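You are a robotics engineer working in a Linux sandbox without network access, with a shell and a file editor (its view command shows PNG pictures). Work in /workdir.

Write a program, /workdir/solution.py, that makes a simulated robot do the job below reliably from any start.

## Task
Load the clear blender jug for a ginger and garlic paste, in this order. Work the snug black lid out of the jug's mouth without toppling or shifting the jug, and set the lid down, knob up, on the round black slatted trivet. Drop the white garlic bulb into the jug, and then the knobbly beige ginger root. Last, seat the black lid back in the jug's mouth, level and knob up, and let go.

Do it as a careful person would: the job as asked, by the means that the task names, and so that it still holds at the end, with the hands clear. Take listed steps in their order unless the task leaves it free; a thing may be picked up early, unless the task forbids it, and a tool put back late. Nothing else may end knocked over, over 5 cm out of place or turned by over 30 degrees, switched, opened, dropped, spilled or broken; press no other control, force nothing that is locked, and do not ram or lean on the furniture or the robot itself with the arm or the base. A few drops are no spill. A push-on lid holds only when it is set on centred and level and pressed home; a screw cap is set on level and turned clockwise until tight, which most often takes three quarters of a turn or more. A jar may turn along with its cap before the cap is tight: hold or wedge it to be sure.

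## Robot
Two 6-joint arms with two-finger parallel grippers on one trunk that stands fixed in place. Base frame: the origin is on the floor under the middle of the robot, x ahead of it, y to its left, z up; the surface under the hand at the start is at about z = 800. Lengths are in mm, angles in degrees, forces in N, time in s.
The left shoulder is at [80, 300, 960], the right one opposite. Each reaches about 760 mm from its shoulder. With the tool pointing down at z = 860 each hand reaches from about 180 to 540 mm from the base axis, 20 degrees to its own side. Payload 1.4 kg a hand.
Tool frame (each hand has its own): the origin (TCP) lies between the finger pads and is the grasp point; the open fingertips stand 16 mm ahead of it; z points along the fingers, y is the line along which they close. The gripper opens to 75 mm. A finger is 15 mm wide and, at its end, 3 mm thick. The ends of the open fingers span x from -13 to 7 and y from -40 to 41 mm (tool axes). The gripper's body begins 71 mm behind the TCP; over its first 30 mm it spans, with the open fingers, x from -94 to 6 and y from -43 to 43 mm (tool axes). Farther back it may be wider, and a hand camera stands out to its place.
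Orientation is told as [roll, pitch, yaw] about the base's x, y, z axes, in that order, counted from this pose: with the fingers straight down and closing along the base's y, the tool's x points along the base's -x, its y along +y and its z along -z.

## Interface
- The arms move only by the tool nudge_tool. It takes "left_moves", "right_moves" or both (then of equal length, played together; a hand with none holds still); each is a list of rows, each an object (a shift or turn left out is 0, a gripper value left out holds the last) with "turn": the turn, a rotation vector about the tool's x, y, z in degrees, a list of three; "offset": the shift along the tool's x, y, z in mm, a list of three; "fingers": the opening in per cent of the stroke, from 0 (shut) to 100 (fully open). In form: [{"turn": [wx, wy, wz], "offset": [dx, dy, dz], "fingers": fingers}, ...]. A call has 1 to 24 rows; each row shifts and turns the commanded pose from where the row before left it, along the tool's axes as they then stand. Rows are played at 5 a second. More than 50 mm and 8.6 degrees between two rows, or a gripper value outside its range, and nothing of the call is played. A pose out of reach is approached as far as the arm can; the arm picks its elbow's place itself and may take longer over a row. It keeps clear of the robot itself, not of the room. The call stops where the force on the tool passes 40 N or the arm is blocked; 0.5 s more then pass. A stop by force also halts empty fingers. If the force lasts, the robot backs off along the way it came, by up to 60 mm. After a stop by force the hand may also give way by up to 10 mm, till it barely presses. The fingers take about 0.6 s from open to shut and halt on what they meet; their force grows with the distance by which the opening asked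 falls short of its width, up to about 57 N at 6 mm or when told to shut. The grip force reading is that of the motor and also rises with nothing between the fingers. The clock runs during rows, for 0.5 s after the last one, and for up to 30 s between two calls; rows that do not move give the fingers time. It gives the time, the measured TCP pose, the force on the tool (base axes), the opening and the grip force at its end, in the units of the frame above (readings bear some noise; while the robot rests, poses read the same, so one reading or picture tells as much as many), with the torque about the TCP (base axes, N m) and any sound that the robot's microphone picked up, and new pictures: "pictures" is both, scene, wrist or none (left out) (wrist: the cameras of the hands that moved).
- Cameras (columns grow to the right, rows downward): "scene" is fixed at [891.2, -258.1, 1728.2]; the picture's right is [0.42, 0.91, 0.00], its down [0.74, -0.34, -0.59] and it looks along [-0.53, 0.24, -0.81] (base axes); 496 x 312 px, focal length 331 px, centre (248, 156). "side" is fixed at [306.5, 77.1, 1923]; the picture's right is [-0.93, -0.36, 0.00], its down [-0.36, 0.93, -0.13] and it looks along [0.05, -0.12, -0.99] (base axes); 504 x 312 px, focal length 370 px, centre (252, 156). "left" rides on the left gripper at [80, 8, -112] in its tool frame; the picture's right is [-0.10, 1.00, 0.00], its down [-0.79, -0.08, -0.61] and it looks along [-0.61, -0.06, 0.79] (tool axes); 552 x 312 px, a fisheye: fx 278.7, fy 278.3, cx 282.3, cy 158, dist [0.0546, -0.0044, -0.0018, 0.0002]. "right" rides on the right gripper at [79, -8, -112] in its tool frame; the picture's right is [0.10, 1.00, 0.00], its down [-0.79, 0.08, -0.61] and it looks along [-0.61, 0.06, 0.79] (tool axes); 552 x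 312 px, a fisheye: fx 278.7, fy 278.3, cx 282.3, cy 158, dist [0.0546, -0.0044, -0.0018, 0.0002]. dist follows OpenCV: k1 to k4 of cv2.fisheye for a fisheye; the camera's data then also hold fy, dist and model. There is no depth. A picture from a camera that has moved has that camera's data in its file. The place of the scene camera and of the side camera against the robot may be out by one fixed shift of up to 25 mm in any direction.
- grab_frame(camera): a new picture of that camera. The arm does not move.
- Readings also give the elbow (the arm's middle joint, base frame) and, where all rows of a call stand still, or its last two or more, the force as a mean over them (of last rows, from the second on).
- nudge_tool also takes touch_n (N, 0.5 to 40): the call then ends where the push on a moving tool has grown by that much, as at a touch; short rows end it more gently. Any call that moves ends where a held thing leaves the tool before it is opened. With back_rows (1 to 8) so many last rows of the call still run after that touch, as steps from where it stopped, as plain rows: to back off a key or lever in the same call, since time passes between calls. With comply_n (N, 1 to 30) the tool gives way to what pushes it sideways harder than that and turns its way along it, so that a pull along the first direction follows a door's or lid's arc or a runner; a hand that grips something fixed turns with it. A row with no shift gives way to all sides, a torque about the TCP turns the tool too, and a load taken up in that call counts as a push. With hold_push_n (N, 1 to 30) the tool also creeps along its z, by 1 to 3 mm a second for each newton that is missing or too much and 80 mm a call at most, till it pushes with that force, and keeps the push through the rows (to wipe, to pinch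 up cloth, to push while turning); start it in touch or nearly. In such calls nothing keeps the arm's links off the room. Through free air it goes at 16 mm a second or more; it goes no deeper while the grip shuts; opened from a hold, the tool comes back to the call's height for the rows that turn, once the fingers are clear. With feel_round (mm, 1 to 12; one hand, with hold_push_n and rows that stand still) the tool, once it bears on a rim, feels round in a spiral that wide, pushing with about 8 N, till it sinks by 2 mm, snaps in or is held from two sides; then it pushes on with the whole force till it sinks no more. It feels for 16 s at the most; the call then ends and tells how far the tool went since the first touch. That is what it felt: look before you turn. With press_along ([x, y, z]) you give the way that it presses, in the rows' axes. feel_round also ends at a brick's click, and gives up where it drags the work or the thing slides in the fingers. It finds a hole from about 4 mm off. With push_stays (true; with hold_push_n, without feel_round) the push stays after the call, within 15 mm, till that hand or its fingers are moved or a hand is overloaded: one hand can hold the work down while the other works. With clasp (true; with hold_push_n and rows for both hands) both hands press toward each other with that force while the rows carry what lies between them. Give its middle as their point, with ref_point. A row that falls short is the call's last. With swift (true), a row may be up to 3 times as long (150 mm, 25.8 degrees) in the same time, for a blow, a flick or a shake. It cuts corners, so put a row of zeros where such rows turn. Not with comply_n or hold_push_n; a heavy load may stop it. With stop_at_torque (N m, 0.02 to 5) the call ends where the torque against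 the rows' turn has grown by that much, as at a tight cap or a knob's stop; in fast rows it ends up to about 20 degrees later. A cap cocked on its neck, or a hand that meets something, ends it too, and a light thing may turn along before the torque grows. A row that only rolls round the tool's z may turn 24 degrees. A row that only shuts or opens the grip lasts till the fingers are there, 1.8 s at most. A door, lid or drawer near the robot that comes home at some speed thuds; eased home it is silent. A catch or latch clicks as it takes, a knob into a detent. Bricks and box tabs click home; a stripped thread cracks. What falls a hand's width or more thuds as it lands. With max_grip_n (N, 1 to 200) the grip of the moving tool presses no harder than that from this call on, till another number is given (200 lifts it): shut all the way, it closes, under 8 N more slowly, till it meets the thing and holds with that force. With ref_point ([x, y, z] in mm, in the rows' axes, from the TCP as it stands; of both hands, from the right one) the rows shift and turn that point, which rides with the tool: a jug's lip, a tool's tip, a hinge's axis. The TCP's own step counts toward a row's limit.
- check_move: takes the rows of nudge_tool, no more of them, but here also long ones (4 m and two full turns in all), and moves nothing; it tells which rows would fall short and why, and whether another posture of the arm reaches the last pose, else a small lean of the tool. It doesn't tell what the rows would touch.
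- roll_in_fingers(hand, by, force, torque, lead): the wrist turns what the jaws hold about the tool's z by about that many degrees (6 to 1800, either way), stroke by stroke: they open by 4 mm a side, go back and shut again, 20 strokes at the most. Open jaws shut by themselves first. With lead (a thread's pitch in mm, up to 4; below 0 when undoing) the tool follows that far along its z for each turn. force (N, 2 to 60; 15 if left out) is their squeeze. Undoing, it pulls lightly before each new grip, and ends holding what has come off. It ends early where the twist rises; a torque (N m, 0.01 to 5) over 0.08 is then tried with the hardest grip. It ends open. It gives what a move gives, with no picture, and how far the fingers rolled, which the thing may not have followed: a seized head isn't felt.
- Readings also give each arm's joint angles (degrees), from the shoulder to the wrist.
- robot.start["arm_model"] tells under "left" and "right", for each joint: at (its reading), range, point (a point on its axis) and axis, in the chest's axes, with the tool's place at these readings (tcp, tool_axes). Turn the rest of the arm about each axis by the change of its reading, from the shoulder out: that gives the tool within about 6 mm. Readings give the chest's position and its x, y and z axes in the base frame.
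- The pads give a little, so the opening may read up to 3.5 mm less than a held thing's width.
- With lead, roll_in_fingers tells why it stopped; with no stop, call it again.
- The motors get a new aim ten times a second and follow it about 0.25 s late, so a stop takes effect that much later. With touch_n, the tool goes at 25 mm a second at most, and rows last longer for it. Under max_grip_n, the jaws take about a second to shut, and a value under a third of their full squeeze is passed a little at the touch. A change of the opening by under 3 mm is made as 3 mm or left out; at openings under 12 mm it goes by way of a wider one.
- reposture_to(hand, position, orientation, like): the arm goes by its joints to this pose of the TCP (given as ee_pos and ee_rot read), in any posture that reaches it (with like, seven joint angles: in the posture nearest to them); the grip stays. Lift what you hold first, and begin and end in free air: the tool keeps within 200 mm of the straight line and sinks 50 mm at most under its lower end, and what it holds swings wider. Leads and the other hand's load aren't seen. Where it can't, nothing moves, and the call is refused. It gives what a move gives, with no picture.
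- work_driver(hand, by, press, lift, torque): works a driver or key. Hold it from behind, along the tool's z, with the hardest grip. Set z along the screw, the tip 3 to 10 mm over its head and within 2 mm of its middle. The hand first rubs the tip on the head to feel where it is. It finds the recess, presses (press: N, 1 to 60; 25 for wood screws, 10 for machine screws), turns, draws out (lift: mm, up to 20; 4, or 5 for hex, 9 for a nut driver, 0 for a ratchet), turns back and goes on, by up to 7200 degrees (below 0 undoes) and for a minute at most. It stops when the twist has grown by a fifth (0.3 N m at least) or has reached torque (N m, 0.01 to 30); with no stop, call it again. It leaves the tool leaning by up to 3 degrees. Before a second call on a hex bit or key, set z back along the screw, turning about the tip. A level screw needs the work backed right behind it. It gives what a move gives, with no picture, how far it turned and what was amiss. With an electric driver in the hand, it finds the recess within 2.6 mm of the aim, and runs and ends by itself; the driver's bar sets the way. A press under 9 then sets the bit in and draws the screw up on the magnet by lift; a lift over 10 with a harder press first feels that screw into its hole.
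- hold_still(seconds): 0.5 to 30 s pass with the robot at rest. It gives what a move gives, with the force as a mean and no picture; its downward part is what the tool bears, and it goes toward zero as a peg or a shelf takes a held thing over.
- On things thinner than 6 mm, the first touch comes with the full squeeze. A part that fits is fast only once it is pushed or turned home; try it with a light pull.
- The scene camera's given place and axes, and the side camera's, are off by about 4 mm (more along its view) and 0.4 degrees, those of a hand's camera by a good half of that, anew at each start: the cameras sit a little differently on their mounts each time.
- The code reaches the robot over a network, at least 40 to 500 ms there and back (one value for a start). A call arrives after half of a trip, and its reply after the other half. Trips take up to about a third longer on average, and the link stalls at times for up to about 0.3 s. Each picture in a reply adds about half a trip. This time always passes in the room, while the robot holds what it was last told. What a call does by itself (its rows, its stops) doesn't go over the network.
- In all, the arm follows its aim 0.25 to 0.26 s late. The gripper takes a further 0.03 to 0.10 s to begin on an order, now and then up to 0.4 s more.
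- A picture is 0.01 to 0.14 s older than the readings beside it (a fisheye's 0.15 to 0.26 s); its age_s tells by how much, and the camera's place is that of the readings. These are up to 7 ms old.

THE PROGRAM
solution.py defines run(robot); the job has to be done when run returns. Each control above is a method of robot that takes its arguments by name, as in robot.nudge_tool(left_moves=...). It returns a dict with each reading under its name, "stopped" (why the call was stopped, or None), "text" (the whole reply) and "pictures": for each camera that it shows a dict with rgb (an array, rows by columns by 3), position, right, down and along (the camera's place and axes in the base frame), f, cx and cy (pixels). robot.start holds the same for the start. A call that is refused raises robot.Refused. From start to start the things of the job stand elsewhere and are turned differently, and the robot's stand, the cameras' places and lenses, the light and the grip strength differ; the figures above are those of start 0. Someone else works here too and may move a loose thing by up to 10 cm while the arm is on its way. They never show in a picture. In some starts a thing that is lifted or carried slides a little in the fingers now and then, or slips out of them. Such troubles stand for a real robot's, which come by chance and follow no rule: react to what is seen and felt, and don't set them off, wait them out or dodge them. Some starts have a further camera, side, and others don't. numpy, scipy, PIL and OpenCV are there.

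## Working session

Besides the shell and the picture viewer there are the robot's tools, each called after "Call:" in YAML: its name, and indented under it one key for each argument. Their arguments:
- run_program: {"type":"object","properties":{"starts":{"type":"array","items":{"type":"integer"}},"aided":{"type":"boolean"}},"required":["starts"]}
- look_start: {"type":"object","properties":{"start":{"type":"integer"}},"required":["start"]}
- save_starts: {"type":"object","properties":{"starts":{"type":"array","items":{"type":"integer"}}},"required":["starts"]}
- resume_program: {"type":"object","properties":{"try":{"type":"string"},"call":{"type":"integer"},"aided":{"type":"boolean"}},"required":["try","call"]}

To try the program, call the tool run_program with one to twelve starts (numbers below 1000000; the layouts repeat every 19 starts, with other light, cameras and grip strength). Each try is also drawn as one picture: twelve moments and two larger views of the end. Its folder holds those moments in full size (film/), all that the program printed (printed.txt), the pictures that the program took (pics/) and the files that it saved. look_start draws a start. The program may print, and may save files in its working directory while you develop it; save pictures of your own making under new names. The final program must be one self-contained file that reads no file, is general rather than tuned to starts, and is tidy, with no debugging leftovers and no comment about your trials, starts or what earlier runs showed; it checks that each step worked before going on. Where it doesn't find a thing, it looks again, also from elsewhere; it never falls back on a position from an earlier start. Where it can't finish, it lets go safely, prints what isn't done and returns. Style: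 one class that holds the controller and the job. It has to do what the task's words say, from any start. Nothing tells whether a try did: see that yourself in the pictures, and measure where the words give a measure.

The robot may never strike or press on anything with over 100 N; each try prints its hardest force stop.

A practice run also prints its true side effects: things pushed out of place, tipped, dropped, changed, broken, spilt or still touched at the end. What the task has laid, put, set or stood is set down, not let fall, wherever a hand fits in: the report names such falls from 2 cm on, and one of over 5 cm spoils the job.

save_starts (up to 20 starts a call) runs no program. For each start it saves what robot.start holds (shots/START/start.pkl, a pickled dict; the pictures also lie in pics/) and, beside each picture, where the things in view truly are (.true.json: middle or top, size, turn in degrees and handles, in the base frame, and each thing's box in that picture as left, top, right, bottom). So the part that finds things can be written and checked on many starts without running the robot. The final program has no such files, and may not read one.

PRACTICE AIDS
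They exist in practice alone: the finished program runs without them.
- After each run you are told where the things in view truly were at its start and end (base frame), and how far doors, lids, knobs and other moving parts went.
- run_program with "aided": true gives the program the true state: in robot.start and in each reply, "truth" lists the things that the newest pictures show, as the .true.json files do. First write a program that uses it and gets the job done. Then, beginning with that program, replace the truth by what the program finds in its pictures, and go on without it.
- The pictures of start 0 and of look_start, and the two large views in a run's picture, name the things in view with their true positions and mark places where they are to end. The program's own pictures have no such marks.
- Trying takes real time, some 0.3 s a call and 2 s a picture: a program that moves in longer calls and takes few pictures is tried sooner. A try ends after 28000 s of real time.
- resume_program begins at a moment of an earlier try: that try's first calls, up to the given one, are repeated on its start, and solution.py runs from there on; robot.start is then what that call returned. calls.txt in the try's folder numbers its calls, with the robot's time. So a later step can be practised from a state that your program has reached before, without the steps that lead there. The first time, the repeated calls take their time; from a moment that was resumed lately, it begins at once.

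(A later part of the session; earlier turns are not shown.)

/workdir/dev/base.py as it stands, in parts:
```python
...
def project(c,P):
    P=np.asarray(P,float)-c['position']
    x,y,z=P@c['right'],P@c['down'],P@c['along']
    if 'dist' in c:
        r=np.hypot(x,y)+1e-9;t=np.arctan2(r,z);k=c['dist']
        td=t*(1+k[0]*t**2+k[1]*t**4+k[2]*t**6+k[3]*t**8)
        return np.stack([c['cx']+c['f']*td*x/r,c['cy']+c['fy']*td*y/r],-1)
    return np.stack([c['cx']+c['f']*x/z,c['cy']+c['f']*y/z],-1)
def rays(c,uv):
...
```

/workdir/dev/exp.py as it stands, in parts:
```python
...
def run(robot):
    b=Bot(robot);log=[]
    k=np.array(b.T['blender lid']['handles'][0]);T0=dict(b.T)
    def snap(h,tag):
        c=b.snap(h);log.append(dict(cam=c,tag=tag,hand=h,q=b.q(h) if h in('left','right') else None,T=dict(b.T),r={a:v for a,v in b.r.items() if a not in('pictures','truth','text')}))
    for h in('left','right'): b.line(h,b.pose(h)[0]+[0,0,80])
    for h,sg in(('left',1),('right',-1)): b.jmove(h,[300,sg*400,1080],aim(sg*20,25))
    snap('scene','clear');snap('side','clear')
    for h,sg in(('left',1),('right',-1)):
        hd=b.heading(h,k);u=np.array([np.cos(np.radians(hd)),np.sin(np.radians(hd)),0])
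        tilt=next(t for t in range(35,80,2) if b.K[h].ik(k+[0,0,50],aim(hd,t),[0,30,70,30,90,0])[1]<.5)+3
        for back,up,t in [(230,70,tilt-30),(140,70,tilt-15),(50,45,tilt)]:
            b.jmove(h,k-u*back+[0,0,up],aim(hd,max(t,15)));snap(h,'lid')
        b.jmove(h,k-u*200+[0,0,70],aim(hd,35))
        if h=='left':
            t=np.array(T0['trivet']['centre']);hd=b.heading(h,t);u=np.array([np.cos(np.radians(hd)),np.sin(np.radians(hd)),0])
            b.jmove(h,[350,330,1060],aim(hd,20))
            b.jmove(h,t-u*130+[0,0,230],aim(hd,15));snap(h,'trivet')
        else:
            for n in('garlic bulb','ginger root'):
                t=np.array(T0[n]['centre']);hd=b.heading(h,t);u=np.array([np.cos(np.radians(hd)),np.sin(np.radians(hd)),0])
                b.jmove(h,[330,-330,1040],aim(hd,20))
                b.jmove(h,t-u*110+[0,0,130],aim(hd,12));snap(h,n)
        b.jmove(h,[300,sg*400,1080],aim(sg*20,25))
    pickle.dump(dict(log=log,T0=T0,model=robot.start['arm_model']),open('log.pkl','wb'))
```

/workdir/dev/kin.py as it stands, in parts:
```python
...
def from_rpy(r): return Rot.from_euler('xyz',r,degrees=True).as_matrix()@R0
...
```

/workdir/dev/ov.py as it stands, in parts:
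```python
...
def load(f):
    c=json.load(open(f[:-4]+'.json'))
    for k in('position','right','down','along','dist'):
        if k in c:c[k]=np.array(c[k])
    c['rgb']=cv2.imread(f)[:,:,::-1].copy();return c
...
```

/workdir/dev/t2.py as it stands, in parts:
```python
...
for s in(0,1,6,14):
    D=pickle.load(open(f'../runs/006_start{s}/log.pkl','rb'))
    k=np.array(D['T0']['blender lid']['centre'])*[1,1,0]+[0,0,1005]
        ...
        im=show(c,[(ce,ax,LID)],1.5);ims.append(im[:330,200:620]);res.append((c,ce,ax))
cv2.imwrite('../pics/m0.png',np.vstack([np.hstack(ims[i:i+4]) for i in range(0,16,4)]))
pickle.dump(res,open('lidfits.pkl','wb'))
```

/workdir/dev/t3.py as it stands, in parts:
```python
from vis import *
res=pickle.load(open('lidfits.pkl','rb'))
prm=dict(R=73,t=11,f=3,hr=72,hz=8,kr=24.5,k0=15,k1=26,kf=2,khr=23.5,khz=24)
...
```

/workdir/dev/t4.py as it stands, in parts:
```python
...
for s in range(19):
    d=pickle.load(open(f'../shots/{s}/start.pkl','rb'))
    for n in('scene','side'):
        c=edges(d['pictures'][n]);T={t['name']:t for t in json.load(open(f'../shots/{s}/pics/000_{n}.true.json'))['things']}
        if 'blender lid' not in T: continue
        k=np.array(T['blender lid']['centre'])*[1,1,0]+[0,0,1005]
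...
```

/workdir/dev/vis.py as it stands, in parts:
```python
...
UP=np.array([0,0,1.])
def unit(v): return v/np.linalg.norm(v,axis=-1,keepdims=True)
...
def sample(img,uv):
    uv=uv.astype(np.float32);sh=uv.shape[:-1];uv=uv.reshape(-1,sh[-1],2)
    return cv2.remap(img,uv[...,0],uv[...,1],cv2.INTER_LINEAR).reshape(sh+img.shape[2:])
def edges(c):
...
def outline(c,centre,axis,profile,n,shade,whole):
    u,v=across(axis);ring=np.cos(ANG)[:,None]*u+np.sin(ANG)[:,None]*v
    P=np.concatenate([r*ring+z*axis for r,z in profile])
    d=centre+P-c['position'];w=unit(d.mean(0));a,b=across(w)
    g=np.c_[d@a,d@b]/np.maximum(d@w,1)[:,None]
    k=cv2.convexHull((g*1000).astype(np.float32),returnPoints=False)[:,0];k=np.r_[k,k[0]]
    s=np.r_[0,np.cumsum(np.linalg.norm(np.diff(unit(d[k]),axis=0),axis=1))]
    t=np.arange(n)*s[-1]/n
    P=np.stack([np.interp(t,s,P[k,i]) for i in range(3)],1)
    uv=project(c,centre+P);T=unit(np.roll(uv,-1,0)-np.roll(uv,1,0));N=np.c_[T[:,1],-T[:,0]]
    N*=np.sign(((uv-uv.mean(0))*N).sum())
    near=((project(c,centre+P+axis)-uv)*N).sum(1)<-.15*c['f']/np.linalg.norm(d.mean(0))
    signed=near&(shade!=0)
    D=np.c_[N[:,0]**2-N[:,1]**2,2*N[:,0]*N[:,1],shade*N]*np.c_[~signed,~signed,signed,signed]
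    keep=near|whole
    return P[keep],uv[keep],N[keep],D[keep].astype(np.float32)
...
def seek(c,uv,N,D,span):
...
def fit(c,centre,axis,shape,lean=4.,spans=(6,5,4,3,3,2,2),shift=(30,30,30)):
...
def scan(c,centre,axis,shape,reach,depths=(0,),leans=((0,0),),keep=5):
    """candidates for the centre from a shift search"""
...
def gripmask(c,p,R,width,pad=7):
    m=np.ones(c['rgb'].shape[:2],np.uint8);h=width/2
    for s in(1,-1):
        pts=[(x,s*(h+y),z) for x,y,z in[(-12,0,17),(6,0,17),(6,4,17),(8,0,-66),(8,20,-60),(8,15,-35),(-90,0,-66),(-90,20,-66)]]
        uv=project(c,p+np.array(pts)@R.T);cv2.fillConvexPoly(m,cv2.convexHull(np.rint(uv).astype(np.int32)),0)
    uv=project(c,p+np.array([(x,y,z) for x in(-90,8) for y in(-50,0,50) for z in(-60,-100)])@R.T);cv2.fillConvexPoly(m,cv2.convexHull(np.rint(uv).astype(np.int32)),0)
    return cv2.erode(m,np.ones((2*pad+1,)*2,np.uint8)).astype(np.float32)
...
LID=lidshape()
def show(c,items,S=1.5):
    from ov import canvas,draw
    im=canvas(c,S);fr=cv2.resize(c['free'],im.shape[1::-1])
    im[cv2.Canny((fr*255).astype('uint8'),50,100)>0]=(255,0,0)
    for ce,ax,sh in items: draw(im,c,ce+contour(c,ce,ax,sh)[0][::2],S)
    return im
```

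View /workdir/pics/m0.png

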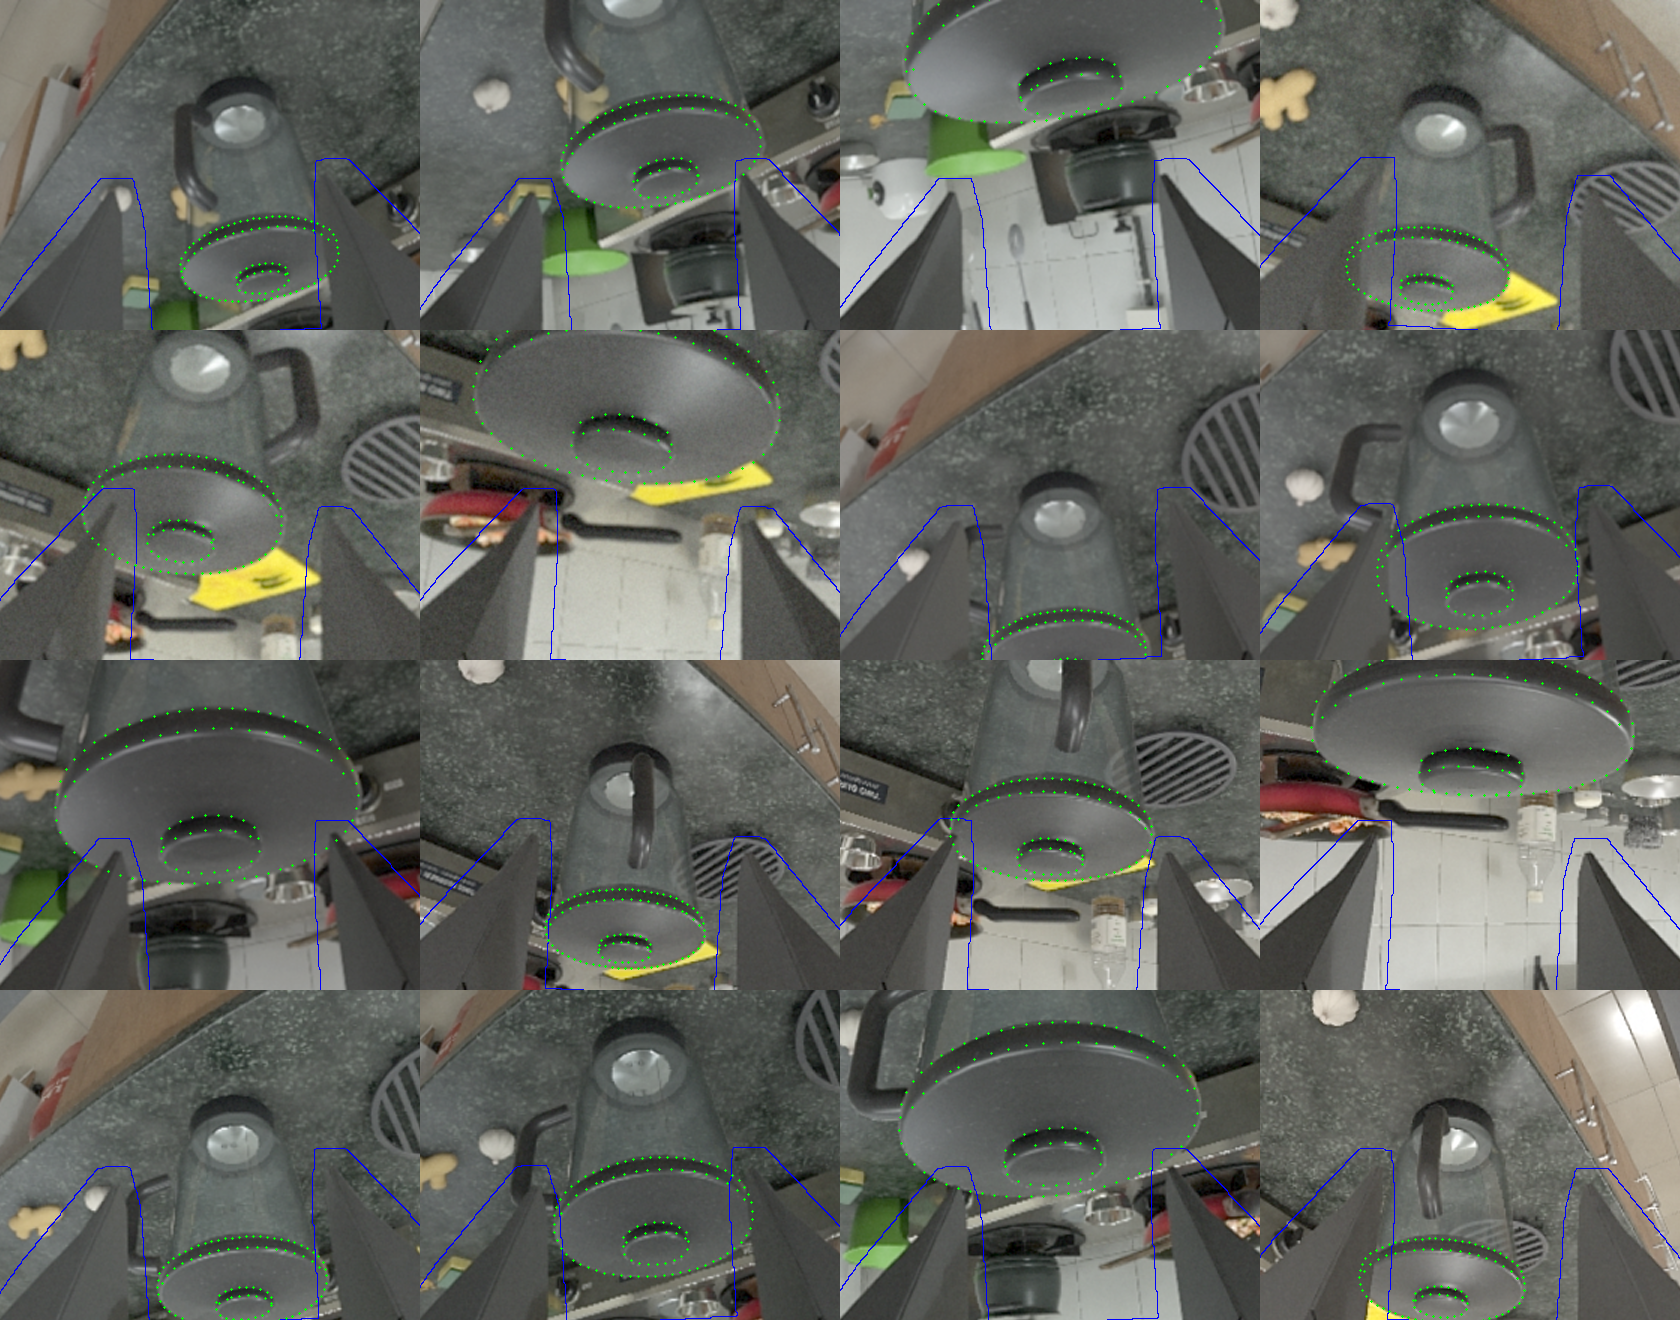

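```bash
cd /workdir/dev; cat > t5.py <<'E'
from vis import *
from scipy.optimize import least_squares
res=pickle.load(open('lidfits.pkl','rb'));i=0
TRIV=[([(90,-7),(90,-2),(88,0)],120,0,True),([(80,-1)],80,0,True)]
ims=[]
for s in(0,1,6,14):
    D=pickle.load(open(f'../runs/006_start{s}/log.pkl','rb'));T=D['T0']
    k=np.array(T['blender lid']['centre'])*[1,1,0]+[0,0,1005];tv=np.array(T['trivet']['centre'])+[0,0,9]
    for h in('left','right'):
        K=Kin(D['model'][h],np.array([0,0,960.]));obs=[];test=[]
        for e in D['log']:
            if e['hand']!=h: continue
            c=e['cam'];p=np.array(e['r'][h+'_ee_pos']);R=from_rpy(e['r'][h+'_ee_rot'])
            if e['tag']=='lid':
                _,ce,ax=res[i];i+=1;obs.append((e['q'],R.T@(ce-p),R.T@ax,k,R.T@(c['position']-p)))
            elif e['tag']=='trivet':
                c['free']=gripmask(c,p,R,75);edges(c)
                cand=scan(c,tv,UP,TRIV,45,(-20,-10,0,10,20),[(a,0) for a in(-3,0,3)])
                ce,ax,sc=max([fit(c,ce,ax,TRIV) for _,ce,ax in cand],key=lambda f:f[2])
                test.append((e['q'],R.T@(ce-p),R.T@ax,tv,R.T@(c['position']-p)));ims.append(show(c,[(ce,ax,TRIV)],2)[:300,300:800])
            elif e['tag']=='garlic bulb':
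                g=np.array(T[e['tag']]['centre'])-[0,0,3];u=project(c,g)
                m=(cv2.GaussianBlur(c['rgb'].min(2),(0,0),1)>90).astype('uint8');n,l,st,cs=cv2.connectedComponentsWithStats(m)
                j=min([j for j in range(1,n) if st[j,4]>200],key=lambda j:np.linalg.norm(cs[j]-u))
                P=c['position']+rays(c,cs[j])*np.linalg.norm(g-c['position'])
                test.append((e['q'],R.T@(P-p),None,g,R.T@(c['position']-p)))
        def r1(x,o):
            q,P,ax,w,cp=o;p,R=K.fk(q+x[:6])[:2];e=p+R@(P+x[6:9])-w
            return np.r_[e/1.,np.degrees(np.cross(R@ax,UP))[:2]/.6] if ax is not None else e
        f=lambda x,O:np.concatenate([r1(x,o) for o in O]+[x[:6]/2,x[6:9]/2.5])
        x=least_squares(f,np.zeros(9),args=(obs,)).x
        print(s,h,'x',x,'res',np.array([r1(x,o) for o in obs]).std(0),'test raw',r1(x*0,test[0])[:3],'cal',r1(x,test[0]))
        x=least_squares(f,np.zeros(9),args=(obs+test,)).x
        print('     all',x,r1(x,test[0]),'tcp err',K.fk(obs[2][0]+x[:6])[0]-K.fk(obs[2][0])[0])
cv2.imwrite('../pics/m0.png',np.vstack([np.hstack(ims[i:i+2]) for i in range(0,4,2)]))
E
python3 t5.py
```

```text
0 left x [ 2.3 -1.8  1.6 -3.   3.3 -3.6  2.2 -0.3 -5.4] res [1.4 0.7 0.6 0.5 0.1] test raw [-13.   -4.8 -12.4] cal [ 2.6  1.2  0.3 -3.8 -3.3]
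     all [ 2.  -2.1  1.9 -3.2  2.8 -3.5  3.1 -0.3 -4.8] [ 1.8 -0.4 -0.3 -2.9 -3.1] tcp err [-3.3 -6.8 13.7]
0 right x [ 1.  -1.4  0.1 -2.5 -2.1 -2.9  7.3  0.5 -0. ] res [2.1 0.5 0.9 0.3 1.4] test raw [-12.4 -13.6 -11.6] cal [0.6 7.1 0.3]
     all [ 1.9 -1.5  0.4 -2.8 -1.3 -2.8  7.4 -4.3 -0.5] [ 0.3  4.  -0.1] tcp err [-3.1 17.1 14.9]
1 left x [ 0.6  1.6 -1.1  3.6  3.5  2.9 -2.8 -0.1  0.5] res [1.3 0.4 1.6 0.9 0.6] test raw [18.1 -9.8 13.1] cal [-3.7 12.6 -2.2 -3.6 -2.5]
     all [-0.4  1.2 -0.7  3.   1.6  2.8 -1.7 -1.4  1.4] [-2.   6.1 -1.9 -0.4 -1.6] tcp err [ -4.1   8.5 -10.9]
1 right x [ 0.1 -0.6  0.6 -1.1 -0.3  3.2  5.4 -0.2 -0.7] res [0.2 0.4 0.9 0.3 0.4] test raw [-1.5 -0.9 -1. ] cal [-2.8 -1.3  0.9]
     all [ 0.  -0.4  0.2 -0.9 -0.3  3.2  5.3 -0.2 -0.4] [-2.  -0.9  1. ] tcp err [-1.   4.   4.1]
6 left x [ 0.4  0.4  0.7  1.   1.3 -1.4 -1.1 -0.  -1. ] res [1.2 0.3 0.2 0.6 0.5] test raw [14.2  3.6  7.7] cal [ 1.3  7.2 -1.1 -1.9 -2.3]
     all [ 0.4  0.2  0.8  1.   0.4 -1.3 -1.   2.6 -0.8] [ 1.2  4.  -0.8 -0.5 -2. ] tcp err [-4.9  2.4 -7.9]
6 right x [-0.4 -0.1  2.1 -1.3 -2.2 -3.4 -0.4 -0.  -4.7] res [2.3 3.  0.8 0.8 0.9] test raw [ 8.5 -9.6  2.4] cal [-2.  -2.3 -2.6]
     all [-0.5  0.7  0.6 -0.5 -2.3 -3.4  0.4  0.8 -5.2] [-0.8 -1.  -0.5] tcp err [ 1.5  0.7 -9.1]
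14 left x [ 1.  -0.4 -0.2 -1.1  1.2 -3.3  5.  -0.5  0.6] res [0.7 0.2 0.4 0.5 0.9] test raw [-6.6  3.3 -4.4] cal [-0.1  1.3  1.4 -1.9 -2.8]
     all [ 0.8 -1.   0.8 -1.8  0.9 -3.2  5.8 -0.9  1.5] [ 0.1  0.2  0.3 -1.3 -2.3] tcp err [-1.  -3.5 10.4]
14 right x [ 0.2  0.9 -0.7  0.5  0.5 -0.7  1.3  0.1  2.1] res [0.4 0.3 0.3 0.2 0.4] test raw [2.4 0.1 2. ] cal [ 1.5 -0.5 -3. ]
     all [ 0.1  1.3 -1.6  1.1  0.4 -0.8  2.3  0.9  1.7] [ 1.4 -0.1 -1.3] tcp err [ 3.   0.7 -4.1]
```

View /workdir/pics/m0.png

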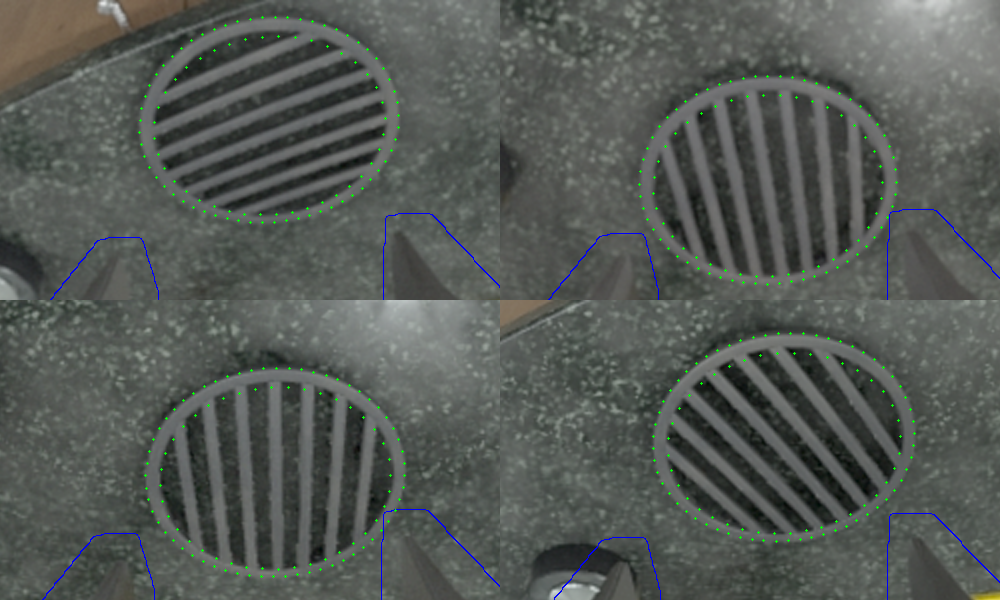

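```bash
cd /workdir/dev
python3 - <<'E'
import pickle,json,glob,numpy as np
D=pickle.load(open('../runs/006_start6/log.pkl','rb'))
T={}
for e in D['log']: T.update(e['T'])
for n,t in T.items():
    if any(k in n for k in('pan','spat','knob','sponge','basin','stove','board','bowl')): print(t)
for s in range(19):
    T={}
    for f in glob.glob(f'../shots/{s}/pics/*.true.json'):
        for t in json.load(open(f))['things']: T[t['name']]=t
    k=np.array(T['right burner knob']['centre'])[:2]
    print(s,k,*[np.array(T[n]['centre'][:2])-k for n in('blender lid','trivet','garlic bulb','ginger root','sponge')])
E
```

```text
{'name': 'sponge', 'centre': [610.0, -450.0, 816.0], 'corners': [[651.0, -486.0, 803.0], [627.0, -399.0, 803.0], [569.0, -414.0, 803.0], [593.0, -501.0, 829.0]], 'top_z': 832.0}
{'name': 'right burner knob', 'centre': [707.0, -244.0, 868.0], 'handles': [[696.0, -244.0, 868.0]], 'moves': 'turns', 'axis': [-1.0, 0.0, 0.0], 'pivot': [717.0, -244.0, 868.0], 'now': 0.0, 'shut_open': [0.0, 180.0]}
{'name': 'left burner knob', 'centre': [707.0, 100.0, 868.0], 'handles': [[696.0, 100.0, 868.0]], 'moves': 'turns', 'axis': [-1.0, 0.0, 0.0], 'pivot': [717.0, 100.0, 868.0], 'now': 0.0, 'shut_open': [0.0, 180.0]}
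{'name': 'wooden spatula', 'centre': [774.0, 89.0, 995.0], 'size': [262.0, 47.0, 8.0], 'yaw': 39.0, 'tilt': 19, 'foot_top_z': [949.0, 1040.0], 'handles': [[727.0, 51.0, 1014.0]]}
{'name': 'green plastic basin', 'centre': [785.0, -525.0, 856.0], 'size': [208.0, 203.0, 112.0], 'yaw': -90.0, 'tilt': 0, 'foot_top_z': [800.0, 912.0]}
{'name': 'small steel bowl', 'centre': [771.0, -16.0, 933.0], 'size': [69.0, 67.0, 30.0], 'yaw': -90.0, 'tilt': 1, 'foot_top_z': [917.0, 948.0]}
{'name': 'red frying pan', 'centre': [799.0, 146.0, 978.0], 'size': [408.0, 234.0, 65.0], 'yaw': 155.0, 'tilt': 0, 'foot_top_z': [946.0, 1011.0], 'handles': [[678.0, 202.0, 996.0]]}
0 [ 757. -344.] [-263.  289.] [-316.  585.] [-300.   65.] [-192.  117.] [ -97. -206.]
1 [ 757. -244.] [-251.  304.] [-208.  539.] [-288.   91.] [-173.    7.] [ -97. -206.]
2 [ 707. -294.] [-177.  294.] [-231.  528.] [-224.  106.] [-213.   -5.] [ -97. -206.]
3 [ 707. -294.] [-177.  294.] [-251.  549.] [-332.  258.] [-222.  -33.] [ -97. -206.]
4 [ 807. -244.] [-248.  306.] [-214.  547.] [-385.   38.] [-214.  -10.] [ -97. -206.]
5 [ 807. -344.] [-241.  308.] [-177.  635.] [-353.   26.] [-214.   14.] [ -97. -206.]
6 [ 707. -244.] [-279.  357.] [-191.  592.] [-292.  151.] [-317.   34.] [ -97. -206.]
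7 [ 757. -344.] [-177.  294.] [-320.  485.] [-298.  255.] [-221.   54.] [ -97. -206.]
8 [ 707. -244.] [-258.  333.] [-252.  621.] [-242.  176.] [-177.   19.] [ -97. -206.]
9 [ 807. -244.] [-281.  296.] [-300.  584.] [-271.  127.] [-174.   39.] [ -97. -206.]
10 [ 757. -244.] [-292.  262.] [-292.  563.] [-305.   38.] [-195.   42.] [ -97. -206.]
11 [ 807. -294.] [-252.  290.] [-307.  539.] [-355.  108.] [-222.   47.] [ -97. -206.]
12 [ 707. -294.] [-177.  294.] [-199.  646.] [-310.  162.] [-174.   -1.] [ -97. -206.]
13 [ 757. -294.] [-177.  294.] [-258.  629.] [-366.   18.] [-180.   67.] [ -97. -206.]
14 [ 807. -294.] [-177.  294.] [-261.  511.] [-320.   77.] [-228.   -8.] [ -97. -206.]
15 [ 757. -294.] [-303.  282.] [-176.  535.] [-305.    6.] [-184.   10.] [ -97. -206.]
16 [ 807. -244.] [-177.  294.] [-268.  526.] [-374.   10.] [-278.   10.] [ -97. -206.]
17 [ 757. -344.] [-255.  254.] [-321.  560.] [-376.  170.] [-186.  -36.] [ -97. -206.]
18 [ 807. -294.] [-285.  237.] [-160.  633.] [-300.   34.] [-160.   33.] [ -97. -206.]
```

```bash
cd /workdir/dev
cat > t6.py <<'E'
from vis import *
res=pickle.load(open('lidfits.pkl','rb'))
def z(c,x0,y0,w,h,S):
    im=c['rgb'][y0:y0+h,x0:x0+w,::-1];im=(255*(im/255.)**.6).astype('uint8')
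    im=cv2.resize(im,None,fx=S,fy=S,interpolation=cv2.INTER_CUBIC)
    for x in range(-(-x0//20)*20,x0+w,20): cv2.putText(im,'|%d'%x,(int((x-x0+.5)*S),10),0,.4,(0,0,255),1)
    for y in range(-(-y0//20)*20,y0+h,20): cv2.putText(im,'_%d'%y,(0,int((y-y0+.5)*S)),0,.4,(0,0,255),1)
    return im
cv2.imwrite('../pics/m0.png',np.vstack([z(res[i][0],150,100,270,110,5) for i in(20,23)]))
for s in(0,5):
    d=pickle.load(open(f'../shots/{s}/start.pkl','rb'))
    for h in('left','right'):
        c=d['pictures'][h];p=np.array(d[h+'_ee_pos']);R=from_rpy(d[h+'_ee_rot'])
        print(h,np.round(R.T@(c['position']-p),1),[np.round(R.T@c[k],3).tolist() for k in('right','down','along')],project(c,p+np.array([[0,-37.5,16],[0,37.5,16],[0,0,0]])@R.T).tolist())
E
python3 t6.py
```

```text
left [  80.1    8.7 -112.2] [[-0.099, 0.995, 0.001], [-0.786, -0.078, -0.613], [-0.61, -0.061, 0.79]] [[214.35488001303884, 136.42877297956022], [349.7169933151448, 125.11584365996023], [280.906935604576, 147.57612007740096]]
right [  79.1   -7.9 -112.2] [[0.097, 0.995, 0.001], [-0.787, 0.077, -0.613], [-0.61, 0.059, 0.79]] [[213.97764907403098, 123.66468687862877], [349.9458467980761, 134.88775214556557], [282.9108530507062, 145.9544001717015]]
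left [  79.9    6.7 -112.5] [[-0.099, 0.995, 0.002], [-0.786, -0.077, -0.613], [-0.61, -0.062, 0.79]] [[218.05922366194028, 135.5133608442174], [353.5225927402688, 124.36603705258261], [285.1812805585781, 146.6197431611231]]
right [  79.6   -7.5 -112.4] [[0.097, 0.995, 0.002], [-0.787, 0.077, -0.612], [-0.609, 0.058, 0.791]] [[213.66886101952974, 124.37772403014964], [349.2103601023558, 135.62578363766036], [282.2632876430959, 146.68549948262873]]
```

View /workdir/pics/m0.png

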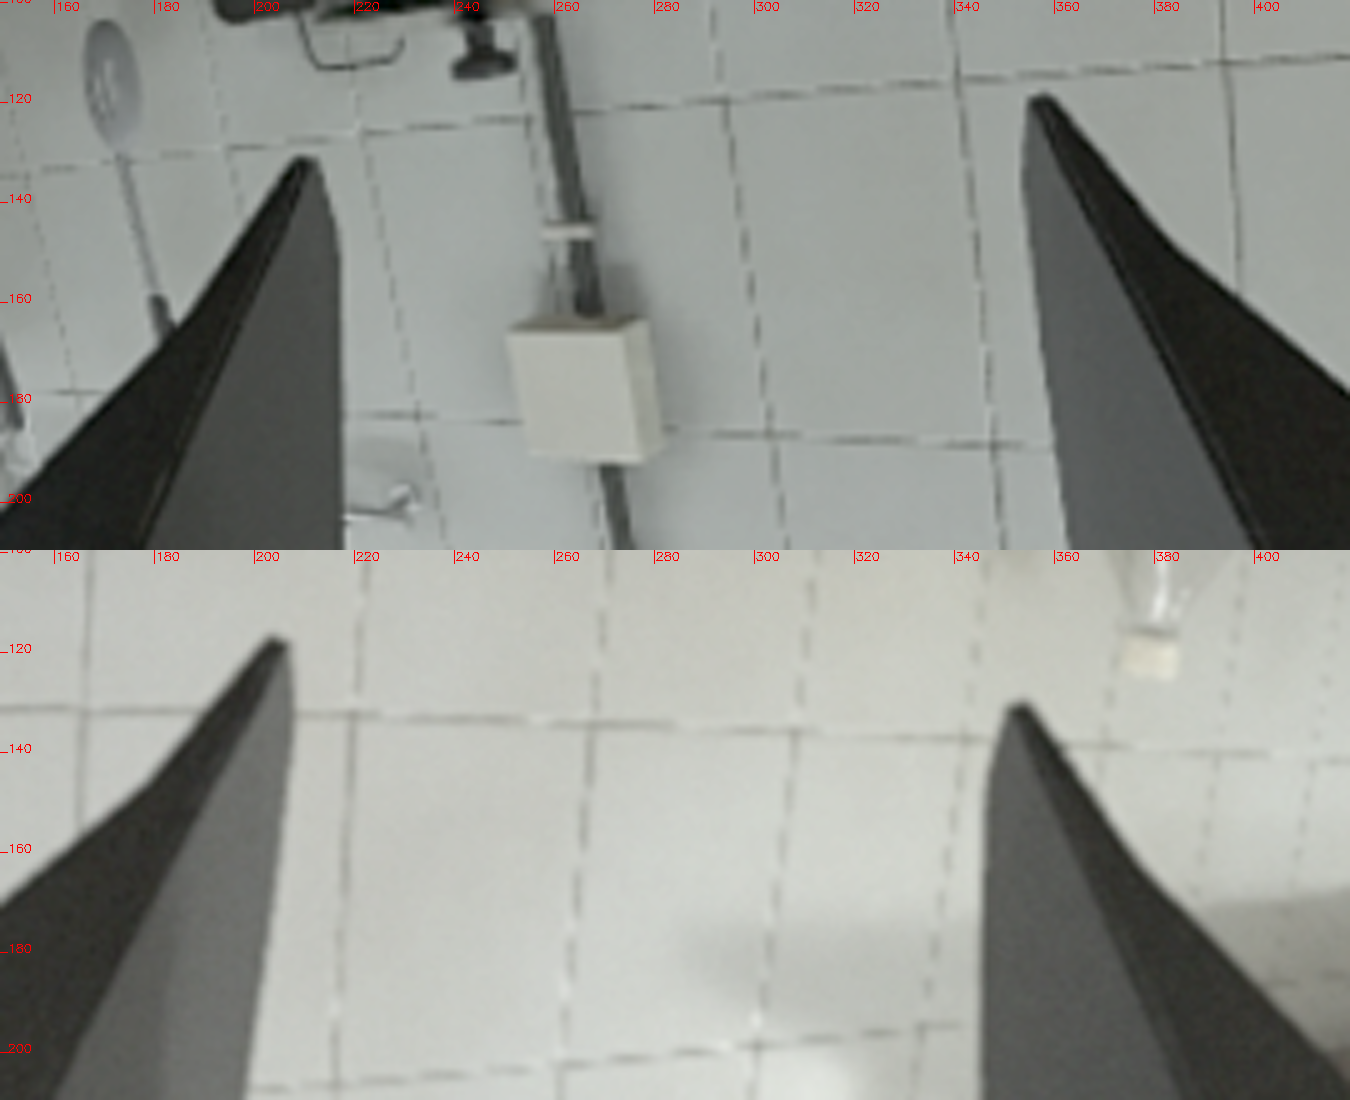

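```bash
cd /workdir/dev; cat >> vis.py <<'E'
def finger_edges(c,p,R,FING,width=75.):
    X=[];N=[]
    for s in(1,-1):
        V=(np.array(FING)+[0,width/2,0])*[1,s,1]
        for a,b in zip(V[:-1],V[1:]):
            ua,ub=project(c,p+np.array([a,b])@R.T);n=max(3,int(np.linalg.norm(ua-ub)/3))
            t=unit(ub-ua);X+=[a+(b-a)*(i+.5)/n for i in range(n)];N+=[s*np.array([t[1],-t[0]])]*n
    return p+np.array(X)@R.T,np.array(N)
def mount_fit(c,p,R,FING):
    X,N=finger_edges(c,p,R,FING);D=np.c_[0*N,N].astype(np.float32)
    g=np.array([a*c['right']+b*c['down']+d*c['along'] for a in range(-9,10) for b in range(-9,10) for d in(-6,-3,0,3,6)])
    F=cv2.GaussianBlur(c['J']/(c['power'][...,None]+1e-3),(0,0),1)
    sh=g[(sample(F,project(c,X[None]+g[:,None]))*D).sum((1,2)).argmax()]
    for span in(3,2,2):
        uv=project(c,X+sh);off,w=seek(c,uv,N,D,span)
        A=np.stack([((project(c,X+sh+.01*m)-uv)*N).sum(1)*100 for m in np.eye(3)],1)
        W=w/(1+off**2);sh=sh+np.linalg.solve(A.T@(A*W[:,None])+.01*np.eye(3),A.T@(W*off))
    return R.T@sh,(w*np.exp(-.5*off**2)).mean()
E
cat > t7.py <<'E'
from vis import *
L=[]
for s in(0,1,6,14):
    D=pickle.load(open(f'../runs/006_start{s}/log.pkl','rb'))
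    for h in('left','right'):
        for e in [e for e in D['log'] if e['hand']==h and e['tag']=='lid'][1:]:
            L.append((s,h,edges(e['cam']),np.array(e['r'][h+'_ee_pos']),from_rpy(e['r'][h+'_ee_rot'])))
_,_,c,p,R=L[13]
def bp(uv,ax,val):
    o=R.T@(c['position']-p);d=R.T@rays(c,uv);P=o+d*(val-o[ax])/d[ax];return [P[0],-P[1]-37.5,P[2]]
F=np.array([bp(u,1,-37.5) for u in[(218,200),(217.5,152),(212.5,132)]]+[bp(u,0,4) for u in[(207.5,131.5),(186,165),(152,199)]]);print(F)
F=np.array([[-38,0,-5],[-9,0,14],[3,0,16],[4,3,16],[4,7,-8],[4,17,-28]],float)
def bp2(uv,z):
    o=R.T@(c['position']-p);d=R.T@rays(c,uv);P=o+d*(z-o[2])/d[2];return [P[0],-P[1]-37.5,P[2]]
F=np.array([bp2(u,z) for u,z in[((218,200),-10),((217.5,152),14),((212.5,132),16),((207.5,131.5),16),((186,165),-10),((152,199),-30)]]);print(F)
def ev(F): return np.mean([mount_fit(c,p,R,F)[1] for _,_,c,p,R in L[1::2]])
best=ev(F)
for st in(1,.5):
  for i in range(6):
    for j in(0,1):
        for d in(st,-st):
            G=F.copy();G[i,j]+=d;v=ev(G)
            if v>best+1e-3: F,best=G,v;break
  print(best)
print(F)
for s,h,c,p,R in L: print(s,h,*mount_fit(c,p,R,F))
A=[]
for s in range(19):
    d=pickle.load(open(f'../shots/{s}/start.pkl','rb'))
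    for h in('left','right'):
        A.append(np.r_[mount_fit(edges(d['pictures'][h]),np.array(d[h+'_ee_pos']),from_rpy(d[h+'_ee_rot']),F)])
A=np.array(A);print(np.median(A,0),A.std(0));print(A[:4])
E
time python3 t7.py
```

```text
[[-24.3   0.   -9.8]
 [ -7.7   0.   11.3]
 [  5.    0.   12.4]
 [  4.    3.7  15.2]
 [  4.    8.2 -13.6]
 [  4.   18.1 -35.5]]
[[-24.1  -0.1 -10. ]
 [ -9.5   1.   14. ]
 [  2.9   1.3  16. ]
 [  3.5   4.1  16. ]
 [  1.2  10.1 -10. ]
 [ -1.4  22.6 -30. ]]
0.6799926728024599
0.6941003900579028
[[-22.6   0.4 -10. ]
 [ -8.5   1.   14. ]
 [  3.4   1.3  16. ]
 [  3.5   4.1  16. ]
 [  2.2  10.1 -10. ]
 [ -1.4  22.6 -30. ]]
0 left [-1.5 -3.2  5.9] 0.6136693066394482
0 left [-1.7 -2.9  6.1] 0.7939162350899214
0 right [-0.4 -0.7  5.5] 0.4356264217346224
0 right [-0.7 -1.   4.8] 0.5031115941961157
1 left [-4.1 -5.1  2.1] 0.2475162155344244
1 left [-0.8  0.4  5.5] 0.5196852932307158
1 right [ 5.5 -4.6 -5.6] 0.39837429805681585
1 right [-1.3 -0.3  5.1] 0.8355539897254772
6 left [-2.5  0.3  1.5] 0.42426278468549
6 left [ 0.7  0.7 -5.4] 0.3457677131454463
6 right [-3.  -0.4  6.8] 0.7115497089983785
6 right [-3.2  0.1  7.2] 0.7303046346532025
14 left [-0.7 -0.2  0.2] 0.7868540504995615
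14 left [-0.3  0.3  0.5] 0.89762673525271
14 right [ 0.5 -1.3 -0.1] 0.8962417411724602
14 right [2.5 0.4 0.7] 0.9268369251696332
[-0.5 -0.3  4.2  0.4] [3.1 2.1 3.  0.1]
[[-0.8 -2.7  5.3  0.4]
 [ 0.2 -0.2  3.1  0.3]
 [ 2.6 -1.8 -1.5  0.4]
 [-1.1 -0.7  5.3  0.7]]
real	0m16.179s
user	0m11.274s
sys	0m3.794s
```

```bash
cd /workdir/dev; cat > t7b.py <<'E'
exec(open('t7.py').read().split("def bp(")[0])
def bp2(uv,z):
    o=R.T@(c['position']-p)+[-.5,-.3,4.2];d=R.T@rays(c,uv);P=o+d*(z-o[2])/d[2];return [P[0],-P[1]-37.5,P[2]]
F=np.array([bp2(u,z) for u,z in[((218,200),-8),((217.5,152),14),((212.5,132),16),((207.5,131.5),16),((186,165),-9),((152,199),-30)]]);print(F)
def ev(F): return np.mean([mount_fit(c,p,R,F)[1] for _,_,c,p,R in [L[i] for i in(1,7,11,13,15)]])
best=ev(F)
for st in(.5,.3):
  for i in range(6):
    for j in(0,1):
        for d in(st,-st):
            G=F.copy();G[i,j]+=d;v=ev(G)
            if v>best+1e-3: F,best=G,v;break
print(best,np.round(F,1).tolist())
A=[]
for s in range(19):
    d=pickle.load(open(f'../shots/{s}/start.pkl','rb'))
    for h in('left','right'):
        A.append(np.r_[mount_fit(edges(d['pictures'][h]),np.array(d[h+'_ee_pos']),from_rpy(d[h+'_ee_rot']),F)])
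A=np.array(A);A=A[A[:,3]>.33];print(len(A),np.median(A,0),A.mean(0),A.std(0))
E
python3 t7b.py; python3 - <<'E'
import sys;sys.path.insert(0,'/workdir/dev')
from vis import *
import json
ims=[]
for s in range(19):
    d=pickle.load(open(f'../shots/{s}/start.pkl','rb'));c=d['pictures']['right']
    T={t['name']:t for t in json.load(open(f'../shots/{s}/pics/000_right.true.json'))['things']}
    g=T.get('ginger root')
    if not g or 'box' not in g or not(220<g['box'][0] and g['box'][2]<360 and g['box'][3]<245): continue
    b=g['box'];r=rays(c,[(b[0]+b[2])/2,(b[1]+b[3])/2]);ce=c['position']+r*(815-c['position'][2])/r[2]
    x,y=np.meshgrid(np.arange(-70,70,.5),np.arange(-60,60,.5));Rz=rv([0,0,g['yaw']])
    P=ce+np.stack([x,-y,0*x],-1)@Rz.T
    ims.append(sample(c['rgb'],project(c,P))[:,:,::-1])
for s in (0,1,6,14):
    D=pickle.load(open(f'../runs/006_start{s}/log.pkl','rb'));c=D['log'][-1]['cam'];g=D['T0']['ginger root']
    f=c['rgb'].astype(float);m=((f[...,0]>1.5*f[...,2])&(f[...,0]>90)&(f[...,0]>1.1*f[...,1])).astype('uint8');n,l,st,cs=cv2.connectedComponentsWithStats(m)
    u=project(c,g['centre']);j=min([j for j in range(1,n) if st[j,4]>300],key=lambda j:np.linalg.norm(cs[j]-u))
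    r=rays(c,cs[j]);ce=c['position']+r*(815-c['position'][2])/r[2];Rz=rv([0,0,g['yaw']]);P=ce+np.stack([x,-y,0*x],-1)@Rz.T
    ims.append(sample(c['rgb'],project(c,P))[:,:,::-1])
ims=ims[-8:]
while len(ims)%4: ims.append(ims[0]*0)
cv2.imwrite('../pics/m0.png',np.vstack([np.hstack(ims[i:i+4]) for i in range(0,len(ims),4)]))
E
```

```text
[[-22.4  -0.7  -8. ]
 [ -7.1  -0.3  14. ]
 [  4.9   0.1  16. ]
 [  5.5   2.8  16. ]
 [  3.2   8.7  -9. ]
 [  2.2  19.5 -30. ]]
0.8764754496941967 [[-21.9, -0.7, -8.0], [-6.9, -0.3, 14.0], [4.9, -0.2, 16.0], [5.0, 2.8, 16.0], [3.7, 8.2, -9.0], [1.7, 19.5, -30.0]]
31 [ 0.6 -0.3 -0.2  0.5] [ 0.3 -0.1  0.2  0.5] [1.8 1.5 3.1 0.1]
```

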